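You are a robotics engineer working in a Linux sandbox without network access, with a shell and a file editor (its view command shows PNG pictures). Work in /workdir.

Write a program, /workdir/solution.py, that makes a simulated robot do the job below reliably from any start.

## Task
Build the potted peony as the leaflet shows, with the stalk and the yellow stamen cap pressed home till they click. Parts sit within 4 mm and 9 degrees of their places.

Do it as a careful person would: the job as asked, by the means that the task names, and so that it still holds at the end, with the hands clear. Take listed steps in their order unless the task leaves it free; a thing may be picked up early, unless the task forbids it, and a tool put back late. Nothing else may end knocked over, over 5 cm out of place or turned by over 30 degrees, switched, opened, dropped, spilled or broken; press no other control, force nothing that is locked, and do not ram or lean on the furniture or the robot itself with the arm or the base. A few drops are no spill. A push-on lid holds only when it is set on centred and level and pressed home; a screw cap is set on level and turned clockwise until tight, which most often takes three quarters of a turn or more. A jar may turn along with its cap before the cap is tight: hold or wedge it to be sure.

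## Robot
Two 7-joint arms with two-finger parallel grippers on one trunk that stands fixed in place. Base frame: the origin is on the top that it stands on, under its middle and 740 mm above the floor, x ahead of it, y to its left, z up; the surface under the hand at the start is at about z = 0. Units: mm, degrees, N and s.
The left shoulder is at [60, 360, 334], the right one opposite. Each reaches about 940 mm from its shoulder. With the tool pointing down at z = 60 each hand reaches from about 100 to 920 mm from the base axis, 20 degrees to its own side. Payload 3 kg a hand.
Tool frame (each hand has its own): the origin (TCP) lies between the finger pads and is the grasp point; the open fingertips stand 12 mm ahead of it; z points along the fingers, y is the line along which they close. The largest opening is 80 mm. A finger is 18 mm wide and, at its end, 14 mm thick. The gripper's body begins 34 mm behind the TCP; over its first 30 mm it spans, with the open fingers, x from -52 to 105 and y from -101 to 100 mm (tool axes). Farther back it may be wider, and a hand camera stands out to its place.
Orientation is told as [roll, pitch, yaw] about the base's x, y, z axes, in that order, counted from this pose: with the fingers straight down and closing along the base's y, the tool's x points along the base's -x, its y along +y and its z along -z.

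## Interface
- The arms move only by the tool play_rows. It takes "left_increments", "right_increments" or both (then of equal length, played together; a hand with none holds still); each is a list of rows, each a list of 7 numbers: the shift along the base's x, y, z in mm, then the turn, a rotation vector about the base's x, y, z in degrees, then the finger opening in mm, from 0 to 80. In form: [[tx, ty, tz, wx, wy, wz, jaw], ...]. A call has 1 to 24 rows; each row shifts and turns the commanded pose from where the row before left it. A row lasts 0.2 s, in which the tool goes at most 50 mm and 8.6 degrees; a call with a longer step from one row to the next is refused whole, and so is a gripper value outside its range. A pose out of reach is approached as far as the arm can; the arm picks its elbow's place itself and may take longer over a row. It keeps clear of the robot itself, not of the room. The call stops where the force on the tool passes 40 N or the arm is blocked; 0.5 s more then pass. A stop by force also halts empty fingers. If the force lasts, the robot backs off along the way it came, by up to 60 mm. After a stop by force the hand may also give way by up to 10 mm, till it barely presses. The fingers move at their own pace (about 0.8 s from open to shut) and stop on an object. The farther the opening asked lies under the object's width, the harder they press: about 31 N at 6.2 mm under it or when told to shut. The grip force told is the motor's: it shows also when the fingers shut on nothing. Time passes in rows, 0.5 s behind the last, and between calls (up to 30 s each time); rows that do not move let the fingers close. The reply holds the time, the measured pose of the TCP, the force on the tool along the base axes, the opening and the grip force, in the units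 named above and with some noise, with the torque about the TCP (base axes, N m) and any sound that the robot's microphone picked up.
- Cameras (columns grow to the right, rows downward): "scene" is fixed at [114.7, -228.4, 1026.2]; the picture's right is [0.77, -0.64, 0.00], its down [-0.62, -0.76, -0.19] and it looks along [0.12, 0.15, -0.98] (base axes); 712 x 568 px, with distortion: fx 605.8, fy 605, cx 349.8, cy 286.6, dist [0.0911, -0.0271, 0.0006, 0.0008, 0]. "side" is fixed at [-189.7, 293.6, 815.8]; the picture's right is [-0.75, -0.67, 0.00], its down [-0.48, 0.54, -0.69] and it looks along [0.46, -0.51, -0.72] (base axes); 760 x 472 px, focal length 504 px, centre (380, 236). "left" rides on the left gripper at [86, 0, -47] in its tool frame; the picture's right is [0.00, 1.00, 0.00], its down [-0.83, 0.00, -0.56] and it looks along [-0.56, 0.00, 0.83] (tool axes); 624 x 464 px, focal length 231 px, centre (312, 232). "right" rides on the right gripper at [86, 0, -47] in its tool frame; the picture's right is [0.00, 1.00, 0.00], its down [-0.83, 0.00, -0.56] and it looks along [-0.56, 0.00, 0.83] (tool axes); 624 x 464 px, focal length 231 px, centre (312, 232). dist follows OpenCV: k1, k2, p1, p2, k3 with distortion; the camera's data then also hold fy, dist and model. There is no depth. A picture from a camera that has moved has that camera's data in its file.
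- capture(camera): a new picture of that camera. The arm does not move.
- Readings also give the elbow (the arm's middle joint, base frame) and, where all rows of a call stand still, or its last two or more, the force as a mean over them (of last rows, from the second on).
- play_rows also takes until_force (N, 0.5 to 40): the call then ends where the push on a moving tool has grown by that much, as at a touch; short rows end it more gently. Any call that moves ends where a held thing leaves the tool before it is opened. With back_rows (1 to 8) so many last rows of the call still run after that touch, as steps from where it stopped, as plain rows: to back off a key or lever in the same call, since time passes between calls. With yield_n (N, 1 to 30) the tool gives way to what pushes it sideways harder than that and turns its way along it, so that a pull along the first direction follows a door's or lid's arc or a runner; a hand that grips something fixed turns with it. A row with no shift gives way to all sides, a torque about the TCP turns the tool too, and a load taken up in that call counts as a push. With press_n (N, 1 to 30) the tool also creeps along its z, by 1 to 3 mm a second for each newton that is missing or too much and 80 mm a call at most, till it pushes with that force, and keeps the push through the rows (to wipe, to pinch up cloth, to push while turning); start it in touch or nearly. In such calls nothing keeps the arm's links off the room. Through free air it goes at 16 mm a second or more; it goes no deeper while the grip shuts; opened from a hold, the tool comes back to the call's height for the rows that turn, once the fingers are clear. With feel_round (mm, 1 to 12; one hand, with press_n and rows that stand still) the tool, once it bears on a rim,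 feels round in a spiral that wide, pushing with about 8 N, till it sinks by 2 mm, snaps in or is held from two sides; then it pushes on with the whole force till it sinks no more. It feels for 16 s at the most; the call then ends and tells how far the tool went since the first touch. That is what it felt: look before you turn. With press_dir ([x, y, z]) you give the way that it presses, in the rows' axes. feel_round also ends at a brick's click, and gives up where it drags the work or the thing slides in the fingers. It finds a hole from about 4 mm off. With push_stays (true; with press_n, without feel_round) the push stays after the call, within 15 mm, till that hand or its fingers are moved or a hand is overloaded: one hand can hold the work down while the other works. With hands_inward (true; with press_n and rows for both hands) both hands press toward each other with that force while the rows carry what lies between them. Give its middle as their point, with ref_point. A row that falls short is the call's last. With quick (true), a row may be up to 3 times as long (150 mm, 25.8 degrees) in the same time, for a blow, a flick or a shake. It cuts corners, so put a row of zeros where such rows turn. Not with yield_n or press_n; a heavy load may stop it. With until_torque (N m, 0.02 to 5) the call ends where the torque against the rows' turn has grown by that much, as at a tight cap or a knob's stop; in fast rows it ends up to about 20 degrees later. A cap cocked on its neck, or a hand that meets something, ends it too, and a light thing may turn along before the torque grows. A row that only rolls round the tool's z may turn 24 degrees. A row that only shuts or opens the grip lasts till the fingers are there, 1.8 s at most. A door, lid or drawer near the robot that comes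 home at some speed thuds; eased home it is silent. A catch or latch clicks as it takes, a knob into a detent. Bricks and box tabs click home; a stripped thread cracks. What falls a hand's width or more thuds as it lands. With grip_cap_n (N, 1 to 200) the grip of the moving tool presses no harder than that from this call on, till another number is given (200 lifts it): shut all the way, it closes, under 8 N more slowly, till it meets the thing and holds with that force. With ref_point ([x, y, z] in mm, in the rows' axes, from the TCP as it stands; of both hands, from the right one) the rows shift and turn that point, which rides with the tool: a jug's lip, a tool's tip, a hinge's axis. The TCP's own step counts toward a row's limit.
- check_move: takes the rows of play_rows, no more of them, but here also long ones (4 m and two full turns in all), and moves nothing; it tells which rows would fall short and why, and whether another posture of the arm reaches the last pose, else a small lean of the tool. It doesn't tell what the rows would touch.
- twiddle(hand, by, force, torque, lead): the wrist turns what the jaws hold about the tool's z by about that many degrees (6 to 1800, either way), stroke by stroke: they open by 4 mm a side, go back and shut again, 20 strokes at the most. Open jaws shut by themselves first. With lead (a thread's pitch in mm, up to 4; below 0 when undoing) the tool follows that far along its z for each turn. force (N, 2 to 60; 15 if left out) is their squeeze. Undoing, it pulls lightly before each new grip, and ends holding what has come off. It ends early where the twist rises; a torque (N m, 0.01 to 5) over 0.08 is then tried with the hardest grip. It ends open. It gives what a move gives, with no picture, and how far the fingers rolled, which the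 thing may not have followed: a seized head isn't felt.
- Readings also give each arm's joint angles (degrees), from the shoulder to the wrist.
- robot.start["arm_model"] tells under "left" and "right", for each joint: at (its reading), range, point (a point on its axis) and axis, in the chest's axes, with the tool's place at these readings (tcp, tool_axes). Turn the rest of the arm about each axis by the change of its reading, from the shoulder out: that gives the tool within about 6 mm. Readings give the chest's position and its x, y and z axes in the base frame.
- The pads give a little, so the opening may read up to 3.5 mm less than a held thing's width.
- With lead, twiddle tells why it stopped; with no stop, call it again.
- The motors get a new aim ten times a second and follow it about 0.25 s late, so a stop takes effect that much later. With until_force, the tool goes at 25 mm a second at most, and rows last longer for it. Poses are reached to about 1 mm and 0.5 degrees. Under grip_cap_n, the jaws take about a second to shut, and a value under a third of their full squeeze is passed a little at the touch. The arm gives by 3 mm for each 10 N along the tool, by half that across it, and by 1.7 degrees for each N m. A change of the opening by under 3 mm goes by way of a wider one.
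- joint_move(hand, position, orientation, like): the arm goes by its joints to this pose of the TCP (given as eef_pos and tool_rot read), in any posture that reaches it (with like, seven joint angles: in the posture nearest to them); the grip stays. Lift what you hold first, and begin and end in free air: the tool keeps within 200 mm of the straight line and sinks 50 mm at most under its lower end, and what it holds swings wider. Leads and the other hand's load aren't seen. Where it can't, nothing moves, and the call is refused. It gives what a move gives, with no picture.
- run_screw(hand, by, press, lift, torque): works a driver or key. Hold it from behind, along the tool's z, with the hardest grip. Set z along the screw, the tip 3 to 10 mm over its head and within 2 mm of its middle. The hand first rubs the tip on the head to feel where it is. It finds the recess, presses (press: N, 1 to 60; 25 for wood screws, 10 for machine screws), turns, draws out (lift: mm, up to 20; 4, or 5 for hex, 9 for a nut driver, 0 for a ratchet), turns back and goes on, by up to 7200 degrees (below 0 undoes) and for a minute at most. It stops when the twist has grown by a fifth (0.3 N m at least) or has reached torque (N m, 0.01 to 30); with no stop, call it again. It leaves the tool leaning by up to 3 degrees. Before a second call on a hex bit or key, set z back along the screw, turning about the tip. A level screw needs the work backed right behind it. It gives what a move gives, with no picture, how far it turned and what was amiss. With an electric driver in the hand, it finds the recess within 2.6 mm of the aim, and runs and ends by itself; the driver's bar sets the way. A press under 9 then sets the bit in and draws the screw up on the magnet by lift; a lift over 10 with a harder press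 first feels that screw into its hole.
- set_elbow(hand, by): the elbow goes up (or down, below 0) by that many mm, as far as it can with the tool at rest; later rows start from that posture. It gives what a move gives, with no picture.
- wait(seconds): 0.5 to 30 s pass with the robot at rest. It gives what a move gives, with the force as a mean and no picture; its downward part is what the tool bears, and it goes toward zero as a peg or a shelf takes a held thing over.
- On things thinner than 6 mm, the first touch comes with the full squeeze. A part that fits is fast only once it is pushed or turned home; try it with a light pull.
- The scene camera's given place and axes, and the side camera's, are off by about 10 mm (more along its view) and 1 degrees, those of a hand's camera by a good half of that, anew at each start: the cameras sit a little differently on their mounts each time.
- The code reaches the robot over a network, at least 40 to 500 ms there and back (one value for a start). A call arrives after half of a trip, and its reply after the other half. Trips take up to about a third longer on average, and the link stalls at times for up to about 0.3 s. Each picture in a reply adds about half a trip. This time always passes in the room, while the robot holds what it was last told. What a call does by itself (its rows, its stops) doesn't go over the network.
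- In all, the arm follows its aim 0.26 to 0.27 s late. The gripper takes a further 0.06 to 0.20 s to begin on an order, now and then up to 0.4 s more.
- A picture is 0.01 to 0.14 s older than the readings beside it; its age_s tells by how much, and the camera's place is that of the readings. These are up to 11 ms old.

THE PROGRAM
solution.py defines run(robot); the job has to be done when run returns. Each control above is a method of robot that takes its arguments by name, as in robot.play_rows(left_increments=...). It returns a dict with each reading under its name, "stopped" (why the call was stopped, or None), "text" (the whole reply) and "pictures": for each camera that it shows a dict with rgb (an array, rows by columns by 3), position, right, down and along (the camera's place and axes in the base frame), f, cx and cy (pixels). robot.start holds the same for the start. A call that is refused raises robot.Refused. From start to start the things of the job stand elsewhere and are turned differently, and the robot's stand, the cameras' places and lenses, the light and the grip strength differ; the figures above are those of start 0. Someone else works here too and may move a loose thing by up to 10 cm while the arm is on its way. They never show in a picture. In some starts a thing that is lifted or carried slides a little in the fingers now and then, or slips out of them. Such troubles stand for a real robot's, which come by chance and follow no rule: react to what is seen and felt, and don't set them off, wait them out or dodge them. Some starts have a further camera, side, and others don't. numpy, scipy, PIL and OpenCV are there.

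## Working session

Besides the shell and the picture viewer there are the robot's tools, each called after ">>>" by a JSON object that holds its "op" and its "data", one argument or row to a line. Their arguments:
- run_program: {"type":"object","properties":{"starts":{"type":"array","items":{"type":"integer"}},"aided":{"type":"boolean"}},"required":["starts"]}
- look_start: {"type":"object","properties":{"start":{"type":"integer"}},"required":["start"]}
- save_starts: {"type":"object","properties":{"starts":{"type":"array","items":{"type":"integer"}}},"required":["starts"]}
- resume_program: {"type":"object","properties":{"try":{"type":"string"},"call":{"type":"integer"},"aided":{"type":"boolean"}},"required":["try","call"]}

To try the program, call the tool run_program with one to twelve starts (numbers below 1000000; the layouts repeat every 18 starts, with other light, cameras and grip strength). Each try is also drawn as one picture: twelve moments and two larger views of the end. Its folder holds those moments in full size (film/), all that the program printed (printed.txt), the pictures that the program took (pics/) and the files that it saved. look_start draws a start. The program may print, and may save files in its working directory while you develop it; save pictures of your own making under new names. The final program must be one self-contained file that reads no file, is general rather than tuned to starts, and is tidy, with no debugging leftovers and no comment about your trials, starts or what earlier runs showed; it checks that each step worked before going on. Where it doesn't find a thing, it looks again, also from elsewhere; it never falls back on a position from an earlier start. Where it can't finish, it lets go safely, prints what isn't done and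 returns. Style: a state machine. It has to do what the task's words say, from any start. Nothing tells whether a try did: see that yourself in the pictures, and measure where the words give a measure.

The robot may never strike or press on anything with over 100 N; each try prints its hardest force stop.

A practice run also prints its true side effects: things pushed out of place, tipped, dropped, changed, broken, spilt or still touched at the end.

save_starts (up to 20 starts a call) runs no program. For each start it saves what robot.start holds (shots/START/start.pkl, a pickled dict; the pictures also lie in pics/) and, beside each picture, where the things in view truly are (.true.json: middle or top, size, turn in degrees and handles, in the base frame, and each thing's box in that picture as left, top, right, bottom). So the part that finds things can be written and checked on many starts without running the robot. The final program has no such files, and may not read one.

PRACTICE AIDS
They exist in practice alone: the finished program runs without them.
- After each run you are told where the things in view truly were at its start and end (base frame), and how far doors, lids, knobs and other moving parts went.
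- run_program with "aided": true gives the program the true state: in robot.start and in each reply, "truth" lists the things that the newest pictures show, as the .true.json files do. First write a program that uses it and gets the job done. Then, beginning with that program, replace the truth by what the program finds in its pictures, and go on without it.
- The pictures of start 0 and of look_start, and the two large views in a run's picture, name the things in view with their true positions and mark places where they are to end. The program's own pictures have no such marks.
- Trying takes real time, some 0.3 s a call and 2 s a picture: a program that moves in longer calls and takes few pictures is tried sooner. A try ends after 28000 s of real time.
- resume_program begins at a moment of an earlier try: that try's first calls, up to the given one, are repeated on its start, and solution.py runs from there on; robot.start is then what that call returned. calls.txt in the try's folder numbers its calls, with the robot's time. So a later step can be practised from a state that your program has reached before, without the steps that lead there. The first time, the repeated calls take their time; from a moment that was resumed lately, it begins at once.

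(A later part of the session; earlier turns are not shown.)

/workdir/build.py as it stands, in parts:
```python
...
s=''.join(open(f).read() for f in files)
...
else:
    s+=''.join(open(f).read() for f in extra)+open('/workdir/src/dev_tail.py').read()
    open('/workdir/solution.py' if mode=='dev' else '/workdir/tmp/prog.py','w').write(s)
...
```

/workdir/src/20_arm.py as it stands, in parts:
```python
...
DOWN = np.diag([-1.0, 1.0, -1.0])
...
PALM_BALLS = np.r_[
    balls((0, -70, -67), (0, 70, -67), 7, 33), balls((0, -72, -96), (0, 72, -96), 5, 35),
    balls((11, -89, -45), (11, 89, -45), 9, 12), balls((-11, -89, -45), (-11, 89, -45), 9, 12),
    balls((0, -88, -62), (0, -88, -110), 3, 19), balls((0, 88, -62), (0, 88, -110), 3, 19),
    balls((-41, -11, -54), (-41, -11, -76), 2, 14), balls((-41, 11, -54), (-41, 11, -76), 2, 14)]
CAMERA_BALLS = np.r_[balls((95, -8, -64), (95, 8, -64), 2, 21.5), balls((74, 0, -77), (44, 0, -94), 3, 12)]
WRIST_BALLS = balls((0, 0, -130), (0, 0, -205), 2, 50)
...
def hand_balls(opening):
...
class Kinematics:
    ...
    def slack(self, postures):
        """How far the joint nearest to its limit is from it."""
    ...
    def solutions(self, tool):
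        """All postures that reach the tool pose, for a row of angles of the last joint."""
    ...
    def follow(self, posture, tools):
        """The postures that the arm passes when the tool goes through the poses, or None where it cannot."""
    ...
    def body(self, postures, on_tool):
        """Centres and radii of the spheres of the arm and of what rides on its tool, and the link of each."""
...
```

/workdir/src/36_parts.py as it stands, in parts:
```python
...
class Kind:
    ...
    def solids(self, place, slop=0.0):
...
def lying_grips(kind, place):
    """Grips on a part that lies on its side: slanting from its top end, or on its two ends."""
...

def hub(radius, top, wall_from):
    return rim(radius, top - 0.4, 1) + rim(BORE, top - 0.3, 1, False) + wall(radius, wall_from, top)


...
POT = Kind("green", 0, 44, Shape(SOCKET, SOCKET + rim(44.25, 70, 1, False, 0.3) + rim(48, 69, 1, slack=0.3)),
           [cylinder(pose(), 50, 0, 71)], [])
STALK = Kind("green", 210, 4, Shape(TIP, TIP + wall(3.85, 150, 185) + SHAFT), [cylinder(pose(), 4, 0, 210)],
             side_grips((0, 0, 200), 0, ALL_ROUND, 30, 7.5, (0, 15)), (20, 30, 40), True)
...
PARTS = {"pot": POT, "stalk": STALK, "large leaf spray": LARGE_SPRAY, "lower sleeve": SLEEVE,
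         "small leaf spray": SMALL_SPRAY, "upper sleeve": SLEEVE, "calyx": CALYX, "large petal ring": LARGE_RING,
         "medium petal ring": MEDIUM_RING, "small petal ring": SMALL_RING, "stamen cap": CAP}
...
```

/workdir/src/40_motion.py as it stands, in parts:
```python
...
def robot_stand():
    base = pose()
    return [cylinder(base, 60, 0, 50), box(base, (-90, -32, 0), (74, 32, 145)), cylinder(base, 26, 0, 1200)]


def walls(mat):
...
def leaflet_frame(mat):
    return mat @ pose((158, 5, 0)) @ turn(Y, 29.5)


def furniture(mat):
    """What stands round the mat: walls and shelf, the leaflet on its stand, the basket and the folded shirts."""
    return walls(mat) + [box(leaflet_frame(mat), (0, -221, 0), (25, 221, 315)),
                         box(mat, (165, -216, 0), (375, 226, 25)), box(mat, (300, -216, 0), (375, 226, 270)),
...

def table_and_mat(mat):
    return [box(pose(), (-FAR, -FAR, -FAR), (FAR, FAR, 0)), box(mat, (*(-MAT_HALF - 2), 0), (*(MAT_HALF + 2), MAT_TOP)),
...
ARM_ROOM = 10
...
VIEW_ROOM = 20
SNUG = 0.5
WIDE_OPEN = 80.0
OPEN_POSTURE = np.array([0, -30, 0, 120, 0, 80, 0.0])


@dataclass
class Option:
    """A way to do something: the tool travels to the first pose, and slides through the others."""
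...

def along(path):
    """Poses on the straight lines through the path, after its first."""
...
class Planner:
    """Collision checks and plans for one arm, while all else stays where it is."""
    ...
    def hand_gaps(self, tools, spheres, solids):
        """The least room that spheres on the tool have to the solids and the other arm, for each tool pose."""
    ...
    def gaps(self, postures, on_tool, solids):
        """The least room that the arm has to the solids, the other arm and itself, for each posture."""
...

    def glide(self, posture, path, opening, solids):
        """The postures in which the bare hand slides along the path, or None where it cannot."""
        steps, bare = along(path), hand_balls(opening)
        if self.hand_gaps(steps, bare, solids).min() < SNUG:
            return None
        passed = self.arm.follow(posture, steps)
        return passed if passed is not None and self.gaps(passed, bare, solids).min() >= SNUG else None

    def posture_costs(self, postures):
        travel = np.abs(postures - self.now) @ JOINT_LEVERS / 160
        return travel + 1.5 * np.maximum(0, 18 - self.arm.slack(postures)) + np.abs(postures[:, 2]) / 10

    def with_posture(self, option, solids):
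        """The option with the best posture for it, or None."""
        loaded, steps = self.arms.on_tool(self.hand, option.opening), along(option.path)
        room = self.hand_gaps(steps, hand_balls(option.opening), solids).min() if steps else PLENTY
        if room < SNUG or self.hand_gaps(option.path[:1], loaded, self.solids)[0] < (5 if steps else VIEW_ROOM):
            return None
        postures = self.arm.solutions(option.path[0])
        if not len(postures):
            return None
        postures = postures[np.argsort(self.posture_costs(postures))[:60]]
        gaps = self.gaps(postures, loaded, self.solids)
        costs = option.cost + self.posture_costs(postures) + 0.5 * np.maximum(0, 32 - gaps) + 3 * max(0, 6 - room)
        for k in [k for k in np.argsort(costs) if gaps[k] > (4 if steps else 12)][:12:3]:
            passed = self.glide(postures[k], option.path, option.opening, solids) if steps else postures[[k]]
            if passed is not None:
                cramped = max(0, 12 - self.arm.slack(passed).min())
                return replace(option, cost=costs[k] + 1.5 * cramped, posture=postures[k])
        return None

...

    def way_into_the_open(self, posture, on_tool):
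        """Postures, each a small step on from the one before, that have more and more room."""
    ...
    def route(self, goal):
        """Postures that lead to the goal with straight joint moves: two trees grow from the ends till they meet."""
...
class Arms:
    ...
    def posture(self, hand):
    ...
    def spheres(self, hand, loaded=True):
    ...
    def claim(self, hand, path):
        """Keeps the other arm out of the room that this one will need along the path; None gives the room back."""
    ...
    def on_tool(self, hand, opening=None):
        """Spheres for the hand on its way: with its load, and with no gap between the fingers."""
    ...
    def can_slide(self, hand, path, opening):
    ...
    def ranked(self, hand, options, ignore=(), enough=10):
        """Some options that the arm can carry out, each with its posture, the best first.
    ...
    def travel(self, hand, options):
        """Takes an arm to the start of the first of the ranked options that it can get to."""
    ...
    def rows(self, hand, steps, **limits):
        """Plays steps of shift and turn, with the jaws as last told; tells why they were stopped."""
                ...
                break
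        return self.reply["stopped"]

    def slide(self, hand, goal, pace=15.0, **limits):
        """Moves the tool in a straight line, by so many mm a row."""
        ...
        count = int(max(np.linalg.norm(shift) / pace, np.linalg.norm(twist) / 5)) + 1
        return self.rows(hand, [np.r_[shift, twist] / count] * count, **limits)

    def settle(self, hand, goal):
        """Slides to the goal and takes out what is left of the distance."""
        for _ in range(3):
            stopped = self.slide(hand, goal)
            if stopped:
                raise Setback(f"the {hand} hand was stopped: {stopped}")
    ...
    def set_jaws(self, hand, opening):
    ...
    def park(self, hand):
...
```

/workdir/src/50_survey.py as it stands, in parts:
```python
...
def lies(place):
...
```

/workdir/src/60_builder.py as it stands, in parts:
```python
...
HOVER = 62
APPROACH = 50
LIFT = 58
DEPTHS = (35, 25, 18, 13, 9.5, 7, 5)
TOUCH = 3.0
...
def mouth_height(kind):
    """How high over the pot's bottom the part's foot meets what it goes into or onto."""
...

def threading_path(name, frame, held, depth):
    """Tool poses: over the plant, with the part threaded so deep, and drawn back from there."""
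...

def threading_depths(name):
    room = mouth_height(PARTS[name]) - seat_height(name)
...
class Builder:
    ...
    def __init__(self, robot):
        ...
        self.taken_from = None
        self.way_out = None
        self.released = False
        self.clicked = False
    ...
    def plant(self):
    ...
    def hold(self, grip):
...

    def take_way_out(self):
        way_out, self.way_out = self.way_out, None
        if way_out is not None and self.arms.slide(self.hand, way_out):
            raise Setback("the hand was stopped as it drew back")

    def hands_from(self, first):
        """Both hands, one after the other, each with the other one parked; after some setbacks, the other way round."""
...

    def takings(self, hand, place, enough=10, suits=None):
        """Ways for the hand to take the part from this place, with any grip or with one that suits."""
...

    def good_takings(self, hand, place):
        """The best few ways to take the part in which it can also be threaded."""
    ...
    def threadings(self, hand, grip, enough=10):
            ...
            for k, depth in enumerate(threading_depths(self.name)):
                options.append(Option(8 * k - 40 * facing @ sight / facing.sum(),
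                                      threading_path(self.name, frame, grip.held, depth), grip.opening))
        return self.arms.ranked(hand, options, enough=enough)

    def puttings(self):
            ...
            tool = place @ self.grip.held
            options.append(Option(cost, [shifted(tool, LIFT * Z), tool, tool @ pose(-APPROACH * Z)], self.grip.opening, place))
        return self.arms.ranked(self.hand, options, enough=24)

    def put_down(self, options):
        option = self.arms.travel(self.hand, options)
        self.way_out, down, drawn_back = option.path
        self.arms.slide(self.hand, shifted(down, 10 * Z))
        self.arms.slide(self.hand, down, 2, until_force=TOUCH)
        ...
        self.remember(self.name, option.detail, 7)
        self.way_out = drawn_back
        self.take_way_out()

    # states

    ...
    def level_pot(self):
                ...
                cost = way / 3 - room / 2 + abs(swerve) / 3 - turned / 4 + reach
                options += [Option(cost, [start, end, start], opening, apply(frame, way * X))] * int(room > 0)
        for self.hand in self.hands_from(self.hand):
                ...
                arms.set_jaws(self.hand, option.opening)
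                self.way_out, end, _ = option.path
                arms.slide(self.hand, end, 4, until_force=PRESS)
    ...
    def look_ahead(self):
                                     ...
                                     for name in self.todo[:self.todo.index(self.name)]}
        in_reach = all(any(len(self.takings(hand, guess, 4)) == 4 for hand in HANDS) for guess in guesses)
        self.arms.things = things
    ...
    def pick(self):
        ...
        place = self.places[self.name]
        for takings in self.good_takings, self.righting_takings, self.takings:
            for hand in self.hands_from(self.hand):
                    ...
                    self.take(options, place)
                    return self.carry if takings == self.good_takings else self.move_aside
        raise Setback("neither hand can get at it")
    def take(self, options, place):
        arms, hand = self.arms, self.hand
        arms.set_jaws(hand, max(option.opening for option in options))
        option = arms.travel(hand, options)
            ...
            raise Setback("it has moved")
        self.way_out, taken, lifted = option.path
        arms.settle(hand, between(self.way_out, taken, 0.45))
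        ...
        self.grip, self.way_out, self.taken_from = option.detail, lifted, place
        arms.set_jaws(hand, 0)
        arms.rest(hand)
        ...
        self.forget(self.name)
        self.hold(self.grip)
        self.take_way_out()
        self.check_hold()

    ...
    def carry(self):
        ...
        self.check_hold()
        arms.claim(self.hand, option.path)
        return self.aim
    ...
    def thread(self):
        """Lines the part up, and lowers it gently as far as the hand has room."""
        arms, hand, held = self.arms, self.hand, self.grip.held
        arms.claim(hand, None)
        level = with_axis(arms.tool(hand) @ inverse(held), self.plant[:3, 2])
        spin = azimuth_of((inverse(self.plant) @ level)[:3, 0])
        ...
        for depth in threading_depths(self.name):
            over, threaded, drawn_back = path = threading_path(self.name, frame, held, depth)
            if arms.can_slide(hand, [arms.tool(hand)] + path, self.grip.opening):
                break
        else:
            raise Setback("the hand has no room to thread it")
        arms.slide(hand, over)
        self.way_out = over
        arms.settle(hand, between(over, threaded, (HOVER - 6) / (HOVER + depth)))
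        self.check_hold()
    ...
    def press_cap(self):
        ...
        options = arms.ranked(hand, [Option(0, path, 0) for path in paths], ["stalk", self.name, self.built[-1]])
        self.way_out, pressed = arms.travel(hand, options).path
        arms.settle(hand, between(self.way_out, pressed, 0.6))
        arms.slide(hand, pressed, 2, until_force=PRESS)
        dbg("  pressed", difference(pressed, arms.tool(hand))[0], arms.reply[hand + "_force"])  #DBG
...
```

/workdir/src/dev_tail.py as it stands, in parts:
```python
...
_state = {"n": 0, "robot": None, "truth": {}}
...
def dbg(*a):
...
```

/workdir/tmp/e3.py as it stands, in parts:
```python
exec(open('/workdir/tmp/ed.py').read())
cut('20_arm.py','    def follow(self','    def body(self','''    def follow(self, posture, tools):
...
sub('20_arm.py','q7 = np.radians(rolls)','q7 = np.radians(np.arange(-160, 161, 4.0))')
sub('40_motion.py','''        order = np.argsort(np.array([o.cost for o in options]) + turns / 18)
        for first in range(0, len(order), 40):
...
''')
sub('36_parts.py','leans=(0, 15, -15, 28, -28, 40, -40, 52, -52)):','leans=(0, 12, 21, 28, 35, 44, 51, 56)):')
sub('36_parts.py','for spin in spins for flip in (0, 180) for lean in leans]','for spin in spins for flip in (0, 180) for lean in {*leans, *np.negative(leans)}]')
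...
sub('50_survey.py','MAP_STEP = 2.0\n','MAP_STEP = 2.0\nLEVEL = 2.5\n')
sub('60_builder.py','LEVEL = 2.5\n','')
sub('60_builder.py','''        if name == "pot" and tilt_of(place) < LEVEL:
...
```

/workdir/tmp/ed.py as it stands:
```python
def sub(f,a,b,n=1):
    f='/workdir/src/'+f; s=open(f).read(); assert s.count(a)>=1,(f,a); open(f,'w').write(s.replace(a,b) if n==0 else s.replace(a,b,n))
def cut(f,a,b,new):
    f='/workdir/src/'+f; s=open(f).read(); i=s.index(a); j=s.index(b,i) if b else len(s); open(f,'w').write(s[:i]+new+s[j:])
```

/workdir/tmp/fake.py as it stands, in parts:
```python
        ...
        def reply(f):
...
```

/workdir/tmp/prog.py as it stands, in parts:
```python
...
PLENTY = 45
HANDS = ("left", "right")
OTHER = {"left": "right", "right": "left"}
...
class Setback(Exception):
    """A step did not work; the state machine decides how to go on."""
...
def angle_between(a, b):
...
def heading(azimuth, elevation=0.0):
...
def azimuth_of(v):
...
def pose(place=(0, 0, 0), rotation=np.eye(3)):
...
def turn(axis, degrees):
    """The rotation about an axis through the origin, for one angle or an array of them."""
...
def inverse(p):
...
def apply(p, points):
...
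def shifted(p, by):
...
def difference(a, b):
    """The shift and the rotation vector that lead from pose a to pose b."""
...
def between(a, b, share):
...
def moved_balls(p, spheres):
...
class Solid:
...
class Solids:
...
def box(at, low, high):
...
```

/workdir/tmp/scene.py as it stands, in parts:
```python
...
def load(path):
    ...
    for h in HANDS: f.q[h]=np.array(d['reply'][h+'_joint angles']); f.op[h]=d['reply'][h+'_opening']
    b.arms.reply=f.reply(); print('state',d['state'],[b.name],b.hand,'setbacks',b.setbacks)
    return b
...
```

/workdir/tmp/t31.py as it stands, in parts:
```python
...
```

View /workdir/tmp/a.png

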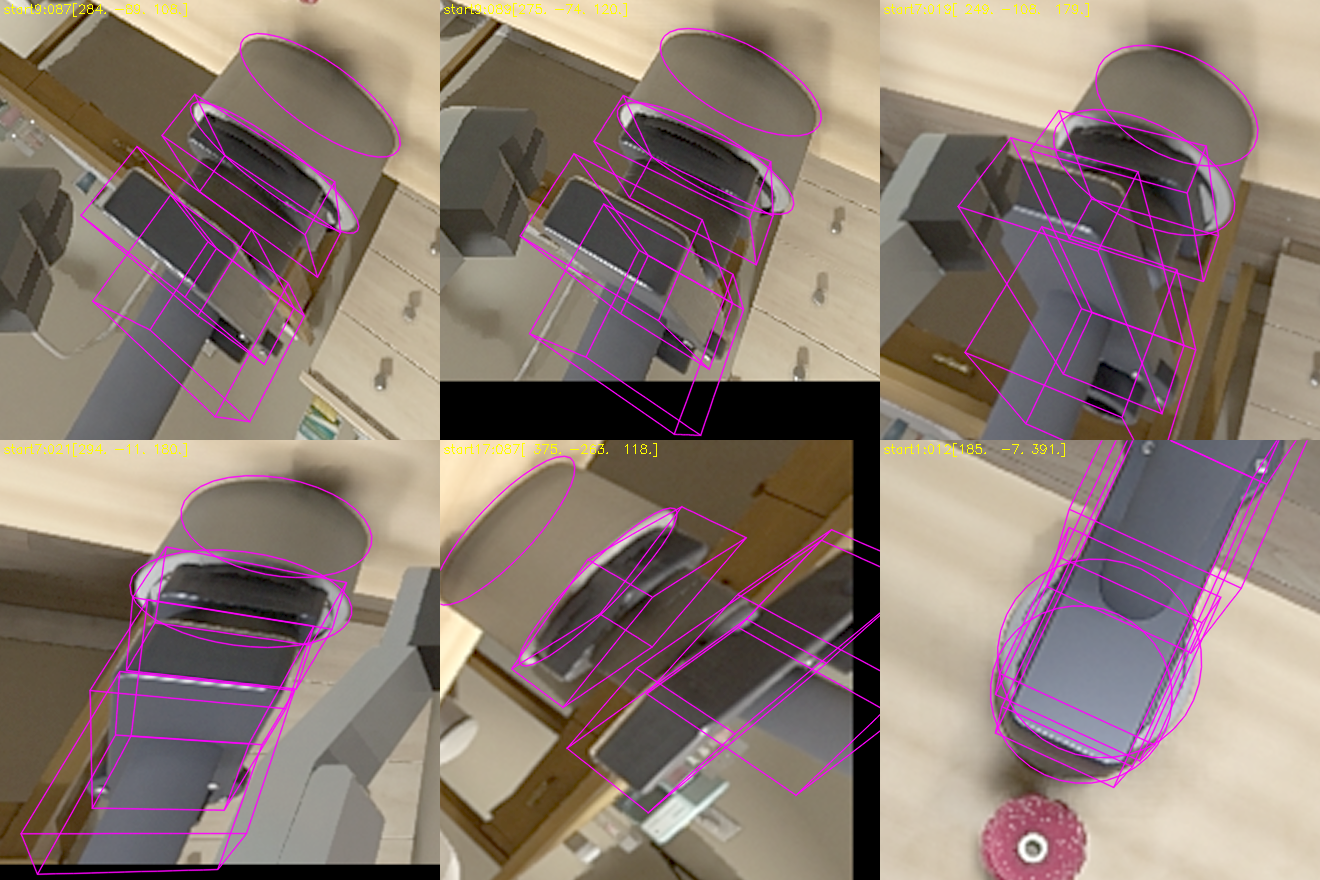

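View /workdir/tmp/b.png

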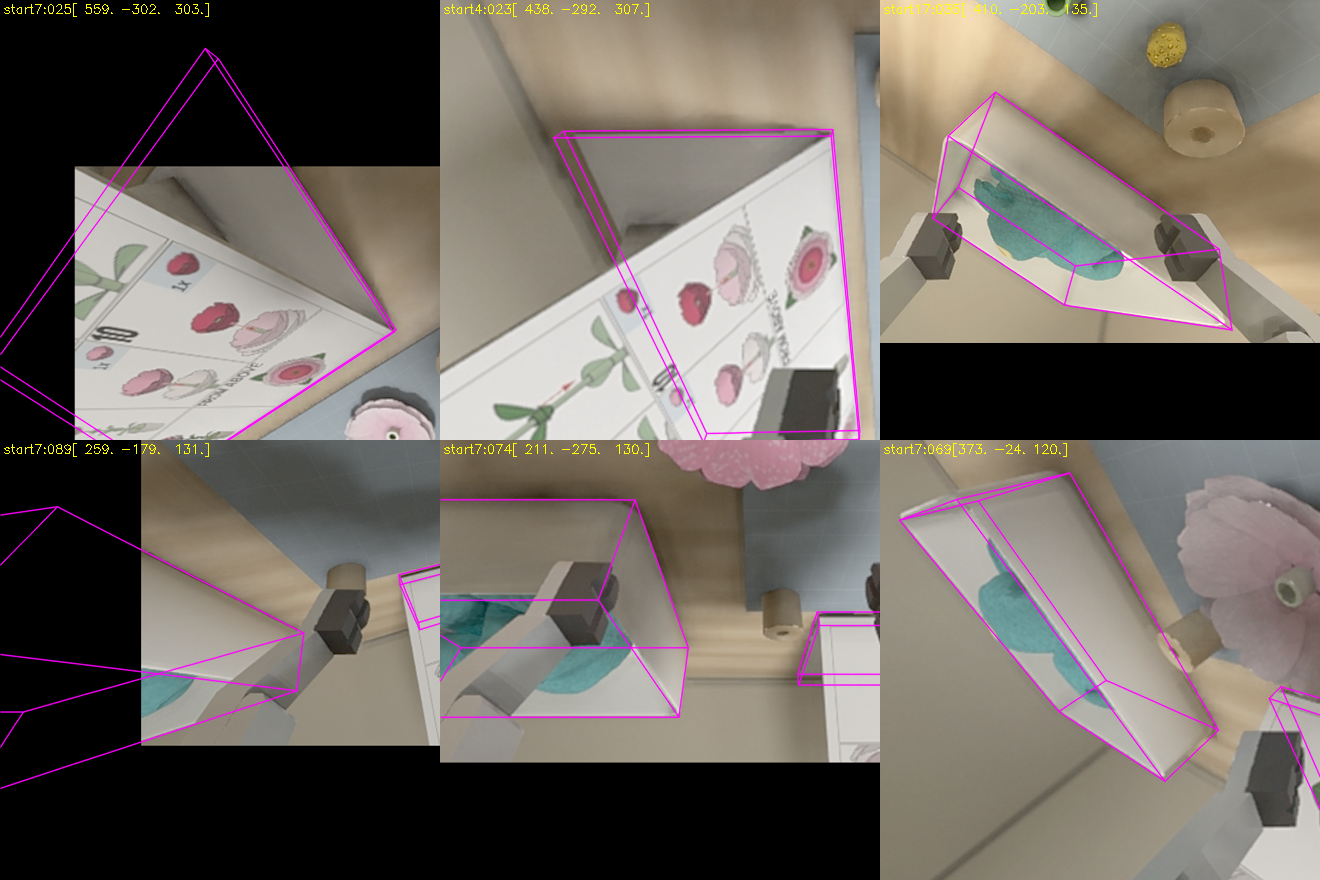

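```bash
cd /workdir && cat > tmp/e4.py <<'EOF'
exec(open('/workdir/tmp/ed.py').read())
sub('36_parts.py','''    return [cylinder(base, 60, 0, 50), box(base, (-90, -32, 0), (74, 32, 145)), cylinder(base, 26, 0, 1200)]''',
'''    return [cylinder(base, 54, 0, 47), Solid(pose(35 * Z), (30, 30, 35), 12), cylinder(base, 36, 0, 90),
            box(base, (-90, -30, 80), (73, 30, 113)), box(base, (-90, -37, 80), (0, 37, 137)), cylinder(base, 24, 0, 1200)]''')
sub('36_parts.py','mat @ pose((158, 5, 0)) @ turn(Y, 29.5)','mat @ pose((158, 0, 0)) @ turn(Y, 29.5)')
cut('36_parts.py','    return walls(mat) + [box(leaflet','def table_and_mat','''    return walls(mat) + [box(leaflet_frame(mat), (0, -214, 0), (16, 214, 313)),
                         box(mat, (160, -214, 0), (375, 214, 9)), box(mat, (250, -175, 0), (375, 175, 160)),
                         box(mat, (300, -175, 0), (375, 175, 270)), Solid(mat @ pose((131, -480, 33)), (120, 120, 33), 15),
                         box(mat, (-15, 298, 0), (195, 540, 50))]


''')
sub('36_parts.py','[cylinder(pose(), 50, 0, 71)], [])','[cylinder(pose(), 42, 0, 35), cylinder(pose(), 45, 35, 56), cylinder(pose(), 49.5, 56, 71)], [])')
EOF
python3 tmp/e4.py; python3 build.py lib; cat > tmp/t35.py <<'EOF'
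exec(open('/workdir/tmp/scene.py').read())
b=load('/workdir/tmp/fk6/s099.pkl'); pl=Planner(b.arms,'right'); S=Solids(b.arms.solids([b.name])); c=b.places[b.name][:3,3]
rng=np.random.default_rng(0); sp=np.r_[hand_balls(26),WRIST_BALLS+[0,0,0,4]]
def tool(v): return pose(c+[0,0,v[3]])@turn(Z,v[0])@turn(X,v[2])@pose(rotation=DOWN)@turn(Y,v[1])@pose((v[4],0,0))
def score(V):
    T=np.array([tool(v) for v in V]); return np.minimum(pl.hand_gaps(T,sp,S),pl.hand_gaps(T@pose(-30*Z),sp,S))
for side,off in (0,0),(0,5),(15,0),(15,5),(25,5):
    lo=np.array([-180,-60,-side,16,-off]); hi=np.array([180,60,side,25,off]); V=rng.uniform(lo,hi,(4000,5)); s=score(V); out=[]
    for k in np.argsort(-s)[:12]:
        v,sv=V[k],s[k]
        for it in range(8):
            W=np.clip(v+rng.normal(size=(40,5))*[4,3,3,1,1.5],lo,hi); w=score(W)
            if w.max()>sv: v,sv=W[w.argmax()],w.max()
        out.append((sv,v))
    out.sort(key=lambda o:-o[0]); print(side,off,[(round(float(a),1),v.round().tolist()) for a,v in out[:12:4]])
EOF
OMP_NUM_THREADS=1 python3 tmp/t35.py;  OMP_NUM_THREADS=1 python3 tmp/t31.py 1:21 4:54 6:99 15:23
```

```text
state pick ['stamen cap'] right setbacks 0
0 0 [(-9.7, [118.0, -39.0, 0.0, 25.0, 0.0]), (-10.5, [118.0, -38.0, 0.0, 22.0, 0.0]), (-11.2, [39.0, -33.0, 0.0, 24.0, 0.0])]
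0 5 [(-8.2, [117.0, -35.0, 0.0, 25.0, 5.0]), (-10.1, [117.0, -37.0, 0.0, 24.0, 2.0]), (-11.1, [40.0, -35.0, 0.0, 25.0, -3.0])]
15 0 [(0.3, [-73.0, 25.0, 15.0, 25.0, 0.0]), (-1.0, [-72.0, 24.0, 15.0, 22.0, 0.0]), (-8.5, [-105.0, 6.0, -12.0, 20.0, 0.0])]
15 5 [(2.2, [-75.0, 29.0, 15.0, 25.0, 5.0]), (1.2, [-74.0, 27.0, 15.0, 25.0, 4.0]), (-3.3, [-69.0, 21.0, 15.0, 19.0, -5.0])]
25 5 [(3.8, [-76.0, 25.0, 19.0, 25.0, 2.0]), (2.7, [-76.0, 27.0, 19.0, 24.0, 5.0]), (1.8, [-75.0, 23.0, 20.0, 25.0, -1.0])]
state pick ['small petal ring'] left setbacks 0
1 [96. 10.  0.] [0. 0. 1.]
   left 144 {'slide:stand': (81, -6.5), 'slide:pot': (33, -9.4), 'slide:room0': (22, -31.1), 'slide:room1': (5, -7.6), 'slide:calyx': (3, -10.8)}
   right 144 {'slide:stand': (81, -6.5), 'slide:pot': (33, -9.4), 'slide:room0': (22, -31.1), 'slide:room1': (5, -7.6), 'slide:calyx': (3, -10.8)}
state pick ['small leaf spray'] left setbacks 0
4 [ 65.82 211.5    0.  ] [0. 0. 1.]
   left 90 {'armgap': (28, 3.4), 'noIK': (22, 37.0), 'slide:room0': (19, -3.6), 'glide': (9, 37.0), 'slide:stand': (8, -0.6), 'slide:calyx': (2, -0.6), 'slide:room1': (2, -11.6)}
   right 90 {'slide:otherarm': (68, -5.3), 'armgap': (7, -9.0), 'slide:stand': (8, -0.6), 'slide:room0': (6, -21.5), 'slide:room1': (1, -21.5)}
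state pick ['stamen cap'] right setbacks 0
6 [ 601. -142.    0.] [0. 0. 1.]
   left 296 {'slide:room10': (102, -12.9), 'slide:room8': (115, -14.6), 'slide:room11': (49, -16.8), 'slide:room0': (15, -21.5), 'slide:room5': (10, -33.1), 'slide:room2': (5, -27.6)}
   right 296 {'slide:room10': (102, -12.9), 'slide:room8': (115, -14.6), 'slide:room11': (49, -16.8), 'slide:room0': (15, -21.5), 'slide:room5': (10, -33.1), 'slide:room2': (5, -27.6)}
state pick ['stamen cap'] right setbacks 0
15 [211. -41.   8.] [-1.  0.  0.]
      armgap 2.9 [ 97.  16. -22. 149. -60.  20. -47.] solids 3 other 45
   left 72 {'slide:stand': (27, -6.6), 'armgap': (6, 2.9), 'slide:pot': (33, -2.2), 'start:stand': (1, 2.5), 'slide:room0': (4, -24.0), 'slide:room1': (1, -5.7)}
      armgap 2.9 [-28. -26. 113. 168.  -7.   0. -85.] solids 3 other 45
   right 72 {'slide:stand': (27, -6.6), 'armgap': (6, 2.9), 'slide:pot': (33, -2.2), 'start:stand': (1, 2.5), 'slide:room0': (4, -24.0), 'slide:room1': (1, -5.7)}Traceback (most recent call last):
  File "/workdir/tmp/e4.py", line 2, in <module>
    sub('36_parts.py','''    return [cylinder(base, 60, 0, 50), box(base, (-90, -32, 0), (74, 32, 145)), cylinder(base, 26, 0, 1200)]''',
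    ~~~^^^^^^^^^^^^^^^^^^^^^^^^^^^^^^^^^^^^^^^^^^^^^^^^^^^^^^^^^^^^^^^^^^^^^^^^^^^^^^^^^^^^^^^^^^^^^^^^^^^^^^^^^^^^^^^^^^^^^^^^^^^^^^^^^^
    '''    return [cylinder(base, 54, 0, 47), Solid(pose(35 * Z), (30, 30, 35), 12), cylinder(base, 36, 0, 90),
    ^^^^^^^^^^^^^^^^^^^^^^^^^^^^^^^^^^^^^^^^^^^^^^^^^^^^^^^^^^^^^^^^^^^^^^^^^^^^^^^^^^^^^^^^^^^^^^^^^^^^^^^^^^^
                box(base, (-90, -30, 80), (73, 30, 113)), box(base, (-90, -37, 80), (0, 37, 137)), cylinder(base, 24, 0, 1200)]''')
                ^^^^^^^^^^^^^^^^^^^^^^^^^^^^^^^^^^^^^^^^^^^^^^^^^^^^^^^^^^^^^^^^^^^^^^^^^^^^^^^^^^^^^^^^^^^^^^^^^^^^^^^^^^^^^^^^^^^
  File "<string>", line 2, in sub
AssertionError: ('/workdir/src/36_parts.py', '    return [cylinder(base, 60, 0, 50), box(base, (-90, -32, 0), (74, 32, 145)), cylinder(base, 26, 0, 1200)]')
```

```bash
cd /workdir && grep -ln "def robot_stand" src/*; python3 - <<'EOF'
s=open('/workdir/tmp/e4.py').read()
s=s.replace("'36_parts.py'","'40_motion.py'",3)
open('/workdir/tmp/e4.py','w').write(s)
EOF
python3 tmp/e4.py && python3 build.py lib && sed -i 's/    b.arms.reply=f.reply(); print/    if "pot" in b.places: b.remember("pot",b.plant)\n    b.arms.reply=f.reply(); print/' tmp/scene.py && OMP_NUM_THREADS=1 python3 tmp/t35.py;  OMP_NUM_THREADS=1 python3 tmp/t31.py 1:21 4:54 6:99 15:23
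```

```text
src/40_motion.py
state pick ['stamen cap'] right setbacks 0
0 0 [(6.0, [122.0, -32.0, 0.0, 25.0, 0.0]), (5.8, [123.0, -31.0, 0.0, 24.0, 0.0]), (5.6, [122.0, -30.0, 0.0, 20.0, 0.0])]
0 5 [(6.3, [122.0, -27.0, 0.0, 24.0, 5.0]), (6.0, [122.0, -29.0, 0.0, 23.0, 2.0]), (5.9, [122.0, -29.0, 0.0, 22.0, 2.0])]
15 0 [(7.3, [-53.0, 18.0, 8.0, 25.0, 0.0]), (5.8, [122.0, -30.0, 1.0, 22.0, 0.0]), (5.4, [124.0, -30.0, 0.0, 20.0, 0.0])]
15 5 [(9.0, [-55.0, 22.0, 8.0, 25.0, 5.0]), (8.3, [-54.0, 23.0, 7.0, 24.0, 5.0]), (5.7, [122.0, -31.0, 1.0, 22.0, -1.0])]
25 5 [(8.9, [-55.0, 22.0, 9.0, 25.0, 5.0]), (7.7, [-53.0, 18.0, 8.0, 25.0, 1.0]), (5.7, [125.0, -29.0, 1.0, 24.0, 3.0])]
state pick ['small petal ring'] left setbacks 0
1 [96. 10.  0.] [0. 0. 1.]
   left 162 {'slide:stand': (81, -3.6), 'slide:pot': (43, -3.8), 'slide:room0': (26, -17.5), 'slide:room1': (8, -7.6), 'slide:calyx': (4, -10.8)}
   right 162 {'slide:stand': (81, -3.6), 'slide:pot': (43, -3.8), 'slide:room0': (26, -17.5), 'slide:room1': (8, -7.6), 'slide:calyx': (4, -10.8)}
state pick ['small leaf spray'] left setbacks 0
4 [ 65.82 211.5    0.  ] [0. 0. 1.]
   left 90 {'armgap': (28, 3.4), 'noIK': (23, 37.0), 'slide:room0': (20, -3.6), 'glide': (9, 37.0), 'slide:stand': (6, -2.4), 'slide:calyx': (2, -0.6), 'slide:room1': (2, -11.6)}
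   right 90 {'slide:otherarm': (68, -5.3), 'armgap': (8, -7.0), 'slide:stand': (6, -2.4), 'slide:room0': (7, -21.5), 'slide:room1': (1, -21.5)}
state pick ['stamen cap'] right setbacks 0
6 [ 601. -142.    0.] [0. 0. 1.]
   left 312 {'slide:room8': (132, -2.9), 'slide:room10': (81, -1.4), 'slide:room12': (42, -2.2), 'slide:room5': (31, -0.6), 'slide:room0': (18, -21.5), 'slide:room2': (5, -27.6), 'slide:room11': (3, -62.1)}
   right 312 {'slide:room8': (132, -2.9), 'slide:room10': (81, -1.4), 'slide:room12': (42, -2.2), 'slide:room5': (31, -0.6), 'slide:room0': (18, -21.5), 'slide:room2': (5, -27.6), 'slide:room11': (3, -62.1)}
state pick ['stamen cap'] right setbacks 0
15 [211. -41.   8.] [-1.  0.  0.]
   left 72 {'slide:room0': (8, -24.0), 'slide:stand': (24, -5.6), 'armgap': (5, 2.2), 'glide': (1, 4.9), 'slide:pot': (31, -1.7), 'OK': (1, 7.6), 'slide:room1': (2, -4.5)}
   right 72 {'slide:room0': (8, -24.0), 'slide:stand': (24, -5.6), 'armgap': (5, 2.2), 'glide': (1, 4.9), 'slide:pot': (31, -1.7), 'OK': (1, 7.6), 'slide:room1': (2, -4.5)}
```

```bash
cd /workdir && cat > tmp/t36.py <<'EOF'
exec(open('/workdir/tmp/scene.py').read())
b=load('/workdir/tmp/fk4/s054.pkl'); place=b.places[b.name]; print(azimuth_of(place[:3,0]))
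for hand in HANDS:
    b.arms.park(OTHER[hand]); pl=Planner(b.arms,hand); S=Solids(b.arms.solids([b.name])); rows=[]
    for g in b.kind.grips:
        T=place@g.taken; sp=hand_balls(g.opening); hg=pl.hand_gaps([T],sp,S)[0]
        ps=pl.arm.solutions(T)
        if hg<-8 or not len(ps): continue
        G=pl.gaps(ps,sp,S); q=ps[G.argmax()]; c,r,l=pl.arm.body(q,sp); c=c[0]; D=cdist(c,c)-r-r[:,None]
        def m(a,b_):
            d=np.where(a[:,None]&b_[None],D,99); i,j=np.unravel_index(d.argmin(),d.shape); return '%.0f(%d-%d)'%(d.min(),l[i],l[j])
        mv=l>=2
        rows.append((G.max(),'tcp %s z %s hand %.0f q %s self %s %s solids %.0f other %.0f'%(T[:2,3].round(),T[:3,2].round(1),hg,q.round(),m(l<=2,l>=5),m(l==5,l==8),S.clearances(c[mv],r[mv]+ARM_ROOM*(l[mv]<7)),sphere_clearances(pl.other_arm,c[None,mv],r[mv])[0])))
    rows.sort(key=lambda r:-r[0]); print(hand); [print('%.1f'%a,t) for a,t in rows[:7]]
print(pl.arm.low,pl.arm.high)
EOF
OMP_NUM_THREADS=1 python3 tmp/t36.py
```

```text
state pick ['small leaf spray'] left setbacks 0
-119.0
left
7.5 tcp [ 51. 184.] z [ 0.  0. -1.] hand 8 q [  82.   17.    0.  163. -158.    0.  -59.] self 22(0-8) 21(5-8) solids 8 other 45
6.3 tcp [ 51. 184.] z [-0.1 -0.2 -1. ] hand 6 q [ 96.  12.   1. 170. 161.  13.  -3.] self 11(1-6) 46(5-8) solids 6 other 45
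0.3 tcp [ 51. 184.] z [ 0.1  0.2 -1. ] hand 6 q [ -44.  -30.  128.  164. -114.  -18.   81.] self 12(2-5) 28(5-8) solids 0 other 45
0.3 tcp [ 51. 184.] z [ 0.1  0.2 -1. ] hand 6 q [ -44.  -30.  128.  164. -114.  -18.  -99.] self 12(2-5) 28(5-8) solids 0 other 45
-2.9 tcp [ 51. 184.] z [ 0.2  0.4 -0.9] hand 5 q [-158.   54.  -64.  168.   74.   58.  -63.] self 34(0-8) 21(5-8) solids -3 other 45
-2.9 tcp [ 51. 184.] z [ 0.2  0.4 -0.9] hand 5 q [-143.   83.  -64.  167.   88.   88.  113.] self 41(0-8) 20(5-8) solids -3 other 45
-15.4 tcp [ 51. 184.] z [ 0.2  0.3 -0.9] hand 6 q [ 144.   41.  -51.  154. -129.  -29.  105.] self 24(0-8) 21(5-8) solids -15 other 45
right
-0.5 tcp [ 51. 184.] z [ 0.1  0.2 -1. ] hand 6 q [ 148.   51.  -48.  125.   75.   27. -197.] self 99(0-0) 37(5-8) solids -0 other 7
-0.5 tcp [ 51. 184.] z [ 0.1  0.2 -1. ] hand 6 q [148.  51. -48. 125.  75.  27. -17.] self 99(0-0) 37(5-8) solids -0 other 25
-2.2 tcp [ 51. 184.] z [ 0.  0. -1.] hand 8 q [ 29.  61.  60. 120. -75.  52.  75.] self 99(0-0) 32(5-8) solids -2 other -2
-2.9 tcp [ 51. 184.] z [ 0.2  0.4 -0.9] hand 5 q [127.  45. -21. 115. 120.  -8. -69.] self 99(0-0) 20(5-8) solids -3 other 35
-2.9 tcp [ 51. 184.] z [ 0.2  0.4 -0.9] hand 5 q [-53. -45. 159. 115. 120.  -8. 111.] self 99(0-0) 20(5-8) solids -3 other 28
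-5.4 tcp [ 51. 184.] z [ 0.  0. -1.] hand -5 q [ -17.  -85.  106.  119.   93.   73. -197.] self 99(0-0) 37(5-8) solids 8 other -5
-8.5 tcp [ 51. 184.] z [ 0.2  0.3 -0.9] hand 6 q [ -37.  -48.  141.  125.   83.   11. -205.] self 99(0-0) 33(5-8) solids -9 other 18
[-164.  -99. -164.    6. -164.  -33. -209.] [164.  99. 164. 174. 164. 179. 119.]
```

```bash
cd /workdir && cat > tmp/t37.py <<'EOF'
exec(open('/workdir/tmp/scene.py').read())
b=load('/workdir/tmp/fk4/s054.pkl'); place=b.places[b.name]; hand='left'
b.arms.park(OTHER[hand]); pl=Planner(b.arms,hand); S=Solids(b.arms.solids([b.name]))
for g in b.kind.grips:
    T=place@g.taken; sp=hand_balls(g.opening); hg=pl.hand_gaps([T],sp,S)[0]
    ps=pl.arm.solutions(T)
    if hg<0 or not len(ps): continue
    G=pl.gaps(ps,sp,S); ok=ps[G>.5]
    if not len(ok): continue
    print(T[:3,2].round(2),T[:3,0].round(1),len(ps),len(ok))
    for q in ok[::max(1,len(ok)//6)]:
        print('   ',q.round(),[None if (r:=pl.glide(q,[T,T@pose(-a*Z)],g.opening,S)) is None else r[-1].round().astype(int).tolist() for a in (25,50)], pl.arm.follow(q,along([T,T@pose(-50*Z)])) is not None)
EOF
OMP_NUM_THREADS=1 python3 tmp/t37.py
```

```text
state pick ['small leaf spray'] left setbacks 0
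[ 0.  0. -1.] [-0.5 -0.9  0. ] 35 23
    [150.  18. -29. 171. 126.  10.  57.] [None, None] False
    [  84.   17.   -0.  163. -161.   -0.  -55.] [[93, 11, -9, 164, -160, -5, -55], None] False
    [  78.   17.    1.  164. -153.    1.  -67.] [[91, 11, -12, 166, -150, -4, -69], None] False
    [  71.   17.    5.  165. -145.    2.  -79.] [[86, 10, -12, 168, -137, -3, -88], None] False
    [  61.   16.   11.  167. -137.    4.  -91.] [None, None] False
    [  46.   17.   22.  169. -129.    8. -103.] [None, None] False
    [-30. -18. 151. 171. 126.  10.  57.] [None, None] False
    [-141.  -17. -154.  170. -127.    9. -107.] [None, None] False
[-0.1  -0.18 -0.98] [-0.5 -0.9  0.2] 7 3
    [111.  12. -10. 171. 157.  15.   5.] [None, None] False
    [103.  12.  -5. 170. 159.  14.   1.] [None, None] False
    [ 96.  12.   1. 170. 161.  13.  -3.] [None, None] False
```

```bash
cd /workdir && cat > tmp/e5.py <<'EOF'
exec(open('/workdir/tmp/ed.py').read())
cut('40_motion.py','@dataclass\nclass Option:','def along','''BENDS = np.concatenate([reach * heading(np.arange(0, 360, 30), rise) for reach in (40, 75) for rise in (10, 40, 65)])


@dataclass
class Option:
    """A way to do something: the tool travels to the path's first pose, slides along it, and may go onward from there."""
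    cost: float
    path: list
    opening: float = WIDE_OPEN
    onward: list = ()
    detail: object = None
    posture: np.ndarray = None


''')
sub('40_motion.py','80, 0.0])\n\n\nBENDS','80, 0.0])\nBENDS')
cut('40_motion.py','    def glide(','    def posture_costs','''    def glide(self, posture, path, opening, solids):
        """The postures in which the bare hand slides along the path, or None where it cannot."""
        passed = self.arm.follow(posture, along(path))
        return passed if passed is not None and self.gaps(passed, hand_balls(opening), solids).min() >= SNUG else None

    def bends(self, near, opening, load, solids):
        """Poses with some room, from which the bare hand can slide to this one, and get back with its load."""
        tools = np.tile(near, (5, len(BENDS), 1, 1))
        tools[..., :3, 3] += np.multiply.outer([0.1, 0.25, 0.5, 0.75, 1], BENDS)
        gaps = np.minimum(self.hand_gaps(np.concatenate(tools), hand_balls(opening), self.solids),
                          self.hand_gaps(np.concatenate(tools), load, solids) + 4).reshape(5, -1)
        return tools[-1, (gaps.min(0) > SNUG) & (gaps[-1] > 10)]

''')
cut('40_motion.py','    def with_posture(','    def way_into','''    def with_posture(self, option, solids):
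        """The option with the best posture to start it in, or None."""
        loaded, bare = self.arms.on_tool(self.hand, option.opening), hand_balls(option.opening)
        goal, steps = option.path[-1], along([*option.path, *option.onward])
        room = self.hand_gaps(steps, bare, solids).min() if steps else PLENTY
        if room < SNUG or self.hand_gaps(option.path[:1], loaded, self.solids)[0] < (5 if steps else VIEW_ROOM):
            return None
        postures = self.arm.solutions(goal)
        if not len(postures):
            return None
        postures = postures[np.argsort(self.posture_costs(postures))[:60]]
        gaps = self.gaps(postures, bare[:1] if steps else loaded, solids if steps else self.solids)
        costs = option.cost + self.posture_costs(postures) + 0.5 * np.maximum(0, 32 - gaps) + 3 * max(0, 6 - room)
        for k in [k for k in np.argsort(costs) if gaps[k] > (SNUG if steps else 12)][:15:3]:
            passed = self.glide(postures[k], [*option.onward, goal][:2][::-1] + option.path[-2::-1][:0], option.opening, solids)
        return None

''')
cut('40_motion.py','            passed = self.glide(postures[k], [*option.onward','    def way_into','''            if not steps:
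                return replace(option, cost=costs[k], posture=postures[k])
            back = self.glide(postures[k], option.path[::-1], option.opening, solids)
            if back is None or self.gaps(back[-1], loaded, self.solids)[0] < 4:
                continue
            on = self.glide(postures[k], [goal, *option.onward], option.opening, solids) if option.onward else back
            if on is not None:
                cramped = max(0, 12 - self.arm.slack(np.r_[back, on]).min())
                return replace(option, cost=costs[k] + 1.5 * cramped, posture=back[-1])
        return None

    def feasible(self, options, solids):
        """The options that the arm can carry out, each with its posture, the likely ones first."""
        starts, goals = [np.reshape([o.path[k] for o in options], (-1, 4, 4)) for k in (0, -1)]
        likeness = (starts[:, :3, :3] * self.arms.tool(self.hand)[:3, :3]).sum((1, 2))
        order = np.argsort([o.cost for o in options] + np.degrees(np.arccos(np.clip(likeness / 2 - 0.5, -1, 1))) / 18)
        bulk = np.r_[PALM_BALLS, CAMERA_BALLS, WRIST_BALLS]
        for first in range(0, len(order), 40):
            batch = order[first:first + 40]
            free = (self.hand_gaps(starts[batch], bulk, self.solids) > 5) & (self.hand_gaps(goals[batch], bulk, solids) > 0)
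            yield from filter(None, (self.with_posture(options[k], solids) for k in batch[free]))

''')
sub('40_motion.py','gaps = self.gaps(postures, bare[:1] if steps else loaded, solids if steps else self.solids)','gaps = self.gaps(postures, bare, solids) if steps else self.gaps(postures, loaded, self.solids)')
sub('40_motion.py','''            stopped = self.slide(hand, goal)
            if stopped:''','''            stopped = self.slide(hand, goal, 5, until_force=BUMP)
            if stopped:''')
sub('40_motion.py','SNUG = 0.5\n','SNUG = 0.5\nBUMP = 6.0\n')
sub('40_motion.py','''        return self.rows(hand, [np.r_[shift, twist] / count] * count, **limits)
''','''        dbg_slide(self, hand, goal)  #DBG
        return self.rows(hand, [np.r_[shift, twist] / count] * count, **limits)
''')
sub('40_motion.py','''        return self.reply["stopped"]

    def slide''','''        dbg_slid(self, hand)  #DBG
        return self.reply["stopped"]

    def slide''')
open('/workdir/src/dev_tail.py','a').write('''

def dbg_slide(arms, hand, goal):
    _state["slide"] = arms.posture(hand), arms.tool(hand)


def dbg_slid(arms, hand):
    if "slide" not in _state: return
    q, t = _state.pop("slide")
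    f = arms.kinematics[hand].follow(q, along([t, arms.tool(hand)]))
    if f is None or np.abs(f[-1] - arms.posture(hand)).max() > 4: dbg("  drift", hand, q.round(), None if f is None else (f[-1] - q).round(), (arms.posture(hand) - q).round())
''')
B='60_builder.py'
sub(B,'LIFT = 58\n','NEAR = 27\nLIFT = 58\n')
cut(B,'    def take_way_out','    def hands_from','''    def take_way_out(self):
        while self.way_out:
            if self.arms.slide(self.hand, self.way_out.pop(0), 10):
                raise Setback("the hand was stopped as it drew back")

''')
sub(B,'self.way_out = None\n        self.released','self.way_out = []\n        self.released')
cut(B,'    def takings(self','    def good_takings','''    def taking(self, place, grip, tool, far):
        """The way to the tool pose for the grip, from the far pose; an upright stalk is drawn up out of its hole."""
        onward = [shifted(tool, LIFT * place[:3, 2])] if self.kind is STALK and not lies(place) else []
        return Option(grip.cost + angle_between(tool[:3, 2], -Z) / 4, [far, tool @ pose(-NEAR * Z), tool],
                      grip.opening, onward, grip)

    def takings(self, hand, place, enough=10, suits=None):
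        """Ways for the hand to take the part from this place, with any grip or with one that suits."""
        solids, body, options = Solids(self.arms.solids([self.name])), moved_balls(place, self.kind.spheres()), []
        for grip in filter(suits, grips_at(self.kind, place)):
            tool = place @ grip.taken
            option = self.taking(place, grip, tool, tool @ pose(-APPROACH * Z))
            if option.onward or solids.clearances(body[:, :3] - APPROACH * tool[:3, 2], body[:, 3]) > 0:
                options.append(option)
        return self.arms.ranked(hand, options, [self.name], enough)

    def cramped_takings(self, hand, place):
        """Ways to take the part where there is little room: with the grips varied a bit, and a bend in the way in."""
        planner, solids, random = Planner(self.arms, hand), Solids(self.arms.solids([self.name])), self.arms.random
        grips, middle, tried = grips_at(self.kind, place), pose(self.kind.middle(place)), []
        count = 4000 // len(grips) + 1
        for grip in grips:
            spins, leans = turn(Z, random.uniform(-8, 8, count)), turn(Y, random.uniform(-4, 4, count))
            tools, hand_at = middle @ spins @ inverse(middle) @ place @ grip.taken @ leans, hand_balls(grip.opening)
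            rooms = np.minimum(*[planner.hand_gaps(tools @ pose(-back * Z), np.r_[hand_at, WRIST_BALLS], solids)
                                 for back in (0, NEAR)])
            tried += [(rooms[k], replace(grip, held=grip.held @ leans[k]), tools[k])
                      for k in np.argsort(-rooms)[:3] if rooms[k] > SNUG]
        options = []
        for _, grip, tool in sorted(tried, key=lambda t: t[1].cost - 5 * min(t[0], 6))[:80]:
            load = moved_balls(inverse(grip.held), self.kind.spheres())
            fars = random.permutation(planner.bends(tool @ pose(-NEAR * Z), grip.opening, load, solids))
            options += [self.taking(place, grip, tool, far) for far in fars[:5]]
        return self.arms.ranked(hand, options, [self.name])

''')
sub('36_parts.py','''def hub(''','''def grips_at(kind, place):
    return lying_grips(kind, place) if lies(place) else kind.grips


def hub(''')
cut(B,'def threading_path','def threading_depths','''def threading(cost, name, frame, grip, depth):
    """The way from over the plant to where the part is threaded so deep, and on to where the hand is drawn back."""
    mouth = mouth_height(PARTS[name])
    over, threaded = [frame @ pose((mouth + height) * Z) @ grip.held for height in (HOVER, -depth)]
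    return Option(cost, [over, threaded], grip.opening, [threaded @ pose(-APPROACH * Z)])


''')
sub(B,'''                options.append(Option(8 * k - 40 * facing @ sight / facing.sum(),
                                      threading_path(self.name, frame, grip.held, depth), grip.opening))
''','''                options.append(threading(8 * k - 40 * facing @ sight / facing.sum(), self.name, frame, grip, depth))
''')
sub(B,'''            options.append(Option(cost, [shifted(tool, LIFT * Z), tool, tool @ pose(-APPROACH * Z)], self.grip.opening, place))
''','''            onward = [tool @ pose(-APPROACH * Z)]
            options.append(Option(cost, [shifted(tool, LIFT * Z), tool], self.grip.opening, onward, place))
''')
sub(B,'''        self.way_out, down, drawn_back = option.path
''','''        *self.way_out, down = option.path
''')
sub(B,'''        self.way_out = drawn_back
        self.take_way_out()

    # states''','''        self.way_out = option.onward
        self.take_way_out()

    # states''')
sub(B,'Option(cost, [start, end, start], opening, apply(frame, way * X))','Option(cost, [start, end], opening, detail=apply(frame, way * X))')
sub(B,'self.way_out, end, _ = option.path','*self.way_out, end = option.path')
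sub(B,'self.good_takings, self.righting_takings, self.takings:','self.good_takings, self.righting_takings, self.takings, self.cramped_takings:')
sub(B,'return self.carry if takings == self.good_takings else self.move_aside','return self.move_aside if self.early else self.carry')
cut(B,'        self.way_out, taken, lifted = option.path','        arms.set_jaws(hand, 0)','''        far, near, taken = option.path
        self.way_out = [far]
        arms.settle(hand, near)
        self.way_out = [near, far]
        stopped = arms.slide(hand, taken, 5, until_force=TOUCH)
        if np.linalg.norm(difference(arms.tool(hand), taken)[0]) > 3:
            raise Setback(f"the fingers did not get round it: {stopped}")
        self.grip, self.taken_from = option.detail, place
''')
sub(B,'''        self.hold(self.grip)
        self.take_way_out()''','''        self.hold(self.grip)
        self.way_out = option.onward or self.way_out
        self.take_way_out()''')
sub(B,'arms.claim(self.hand, option.path)','arms.claim(self.hand, option.path + option.onward)')
sub(B,'arms, hand, held = self.arms, self.hand, self.grip.held\n','arms, hand = self.arms, self.hand\n')
sub(B,'inverse(held), self.plant[:3, 2])','inverse(self.grip.held), self.plant[:3, 2])')
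sub(B,'''            over, threaded, drawn_back = path = threading_path(self.name, frame, held, depth)
            if arms.can_slide(hand, [arms.tool(hand)] + path, self.grip.opening):
''','''            option = threading(0, self.name, frame, self.grip, depth)
            if arms.can_slide(hand, [arms.tool(hand), *option.path, *option.onward], self.grip.opening):
''')
sub(B,'''        arms.slide(hand, over)
        self.way_out = over
''','''        over, threaded = option.path
        arms.slide(hand, over)
        self.way_out = [over]
''')
sub(B,'self.way_out = drawn_back\n','self.way_out = option.onward\n')
sub(B,'''        self.way_out, pressed = arms.travel(hand, options).path
        arms.settle(hand, between(self.way_out, pressed, 0.6))
''','''        *self.way_out, pressed = arms.travel(hand, options).path
        arms.settle(hand, between(self.way_out[0], pressed, 0.6))
''')
sub(B,'len(self.takings(hand, guess, 4)) == 4','len(self.takings(hand, guess, 2)) == 2')
EOF
python3 tmp/e5.py && python3 build.py lib && cat > tmp/t38.py <<'EOF'
exec(open('/workdir/tmp/scene.py').read())
for a in sys.argv[1:]:
    s,n=a.split(':'); b=load(f'/workdir/tmp/fk{s}/s{int(n):03d}.pkl' if '_' not in s else f'/workdir/runs/{s}/s{int(n):03d}.pkl'); place=b.places[b.name]; b.way_out=[]
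    for h in HANDS:
        b.arms.park(OTHER[h]); t=time.time(); n=len(b.takings(h,place)); t1=time.time(); O=b.cramped_takings(h,place); t2=time.time()
        r=[Planner(b.arms,h).route(o.posture) for o in O[:3]]
        print('  ',s,h,n,len(O),'%.1f %.1f %.1f'%(t1-t,t2-t1,time.time()-t2),[(round(o.cost),round(angle_between(o.path[-1][:3,2],-Z))) for o in O[:3]],[x and len(x) for x in r])
EOF
OMP_NUM_THREADS=1 python3 tmp/t38.py 1:21 1:122 4:54 6:99 15:23
```

```text
state pick ['small petal ring'] left setbacks 0
   1 left 0 10 0.1 2.1 1.0 [(80, 43), (80, 43), (80, 43)] [3, 2, 2]
   1 right 0 10 0.2 2.5 0.2 [(85, 42), (85, 42), (85, 42)] [1, 2, 1]
state pick ['small petal ring'] left setbacks 1
   1 left 0 0 0.2 1.8 0.0 [] []
[0 c0] no route
[0 c0]   options 3 leftTraceback (most recent call last):
  File "/workdir/tmp/t38.py", line 5, in <module>
    b.arms.park(OTHER[h]); t=time.time(); n=len(b.takings(h,place)); t1=time.time(); O=b.cramped_takings(h,place); t2=time.time()
    ~~~~~~~~~~~^^^^^^^^^^
  File "<string>", line 1164, in park
  File "<string>", line 1122, in travel
Setback: no free way for the arm
```

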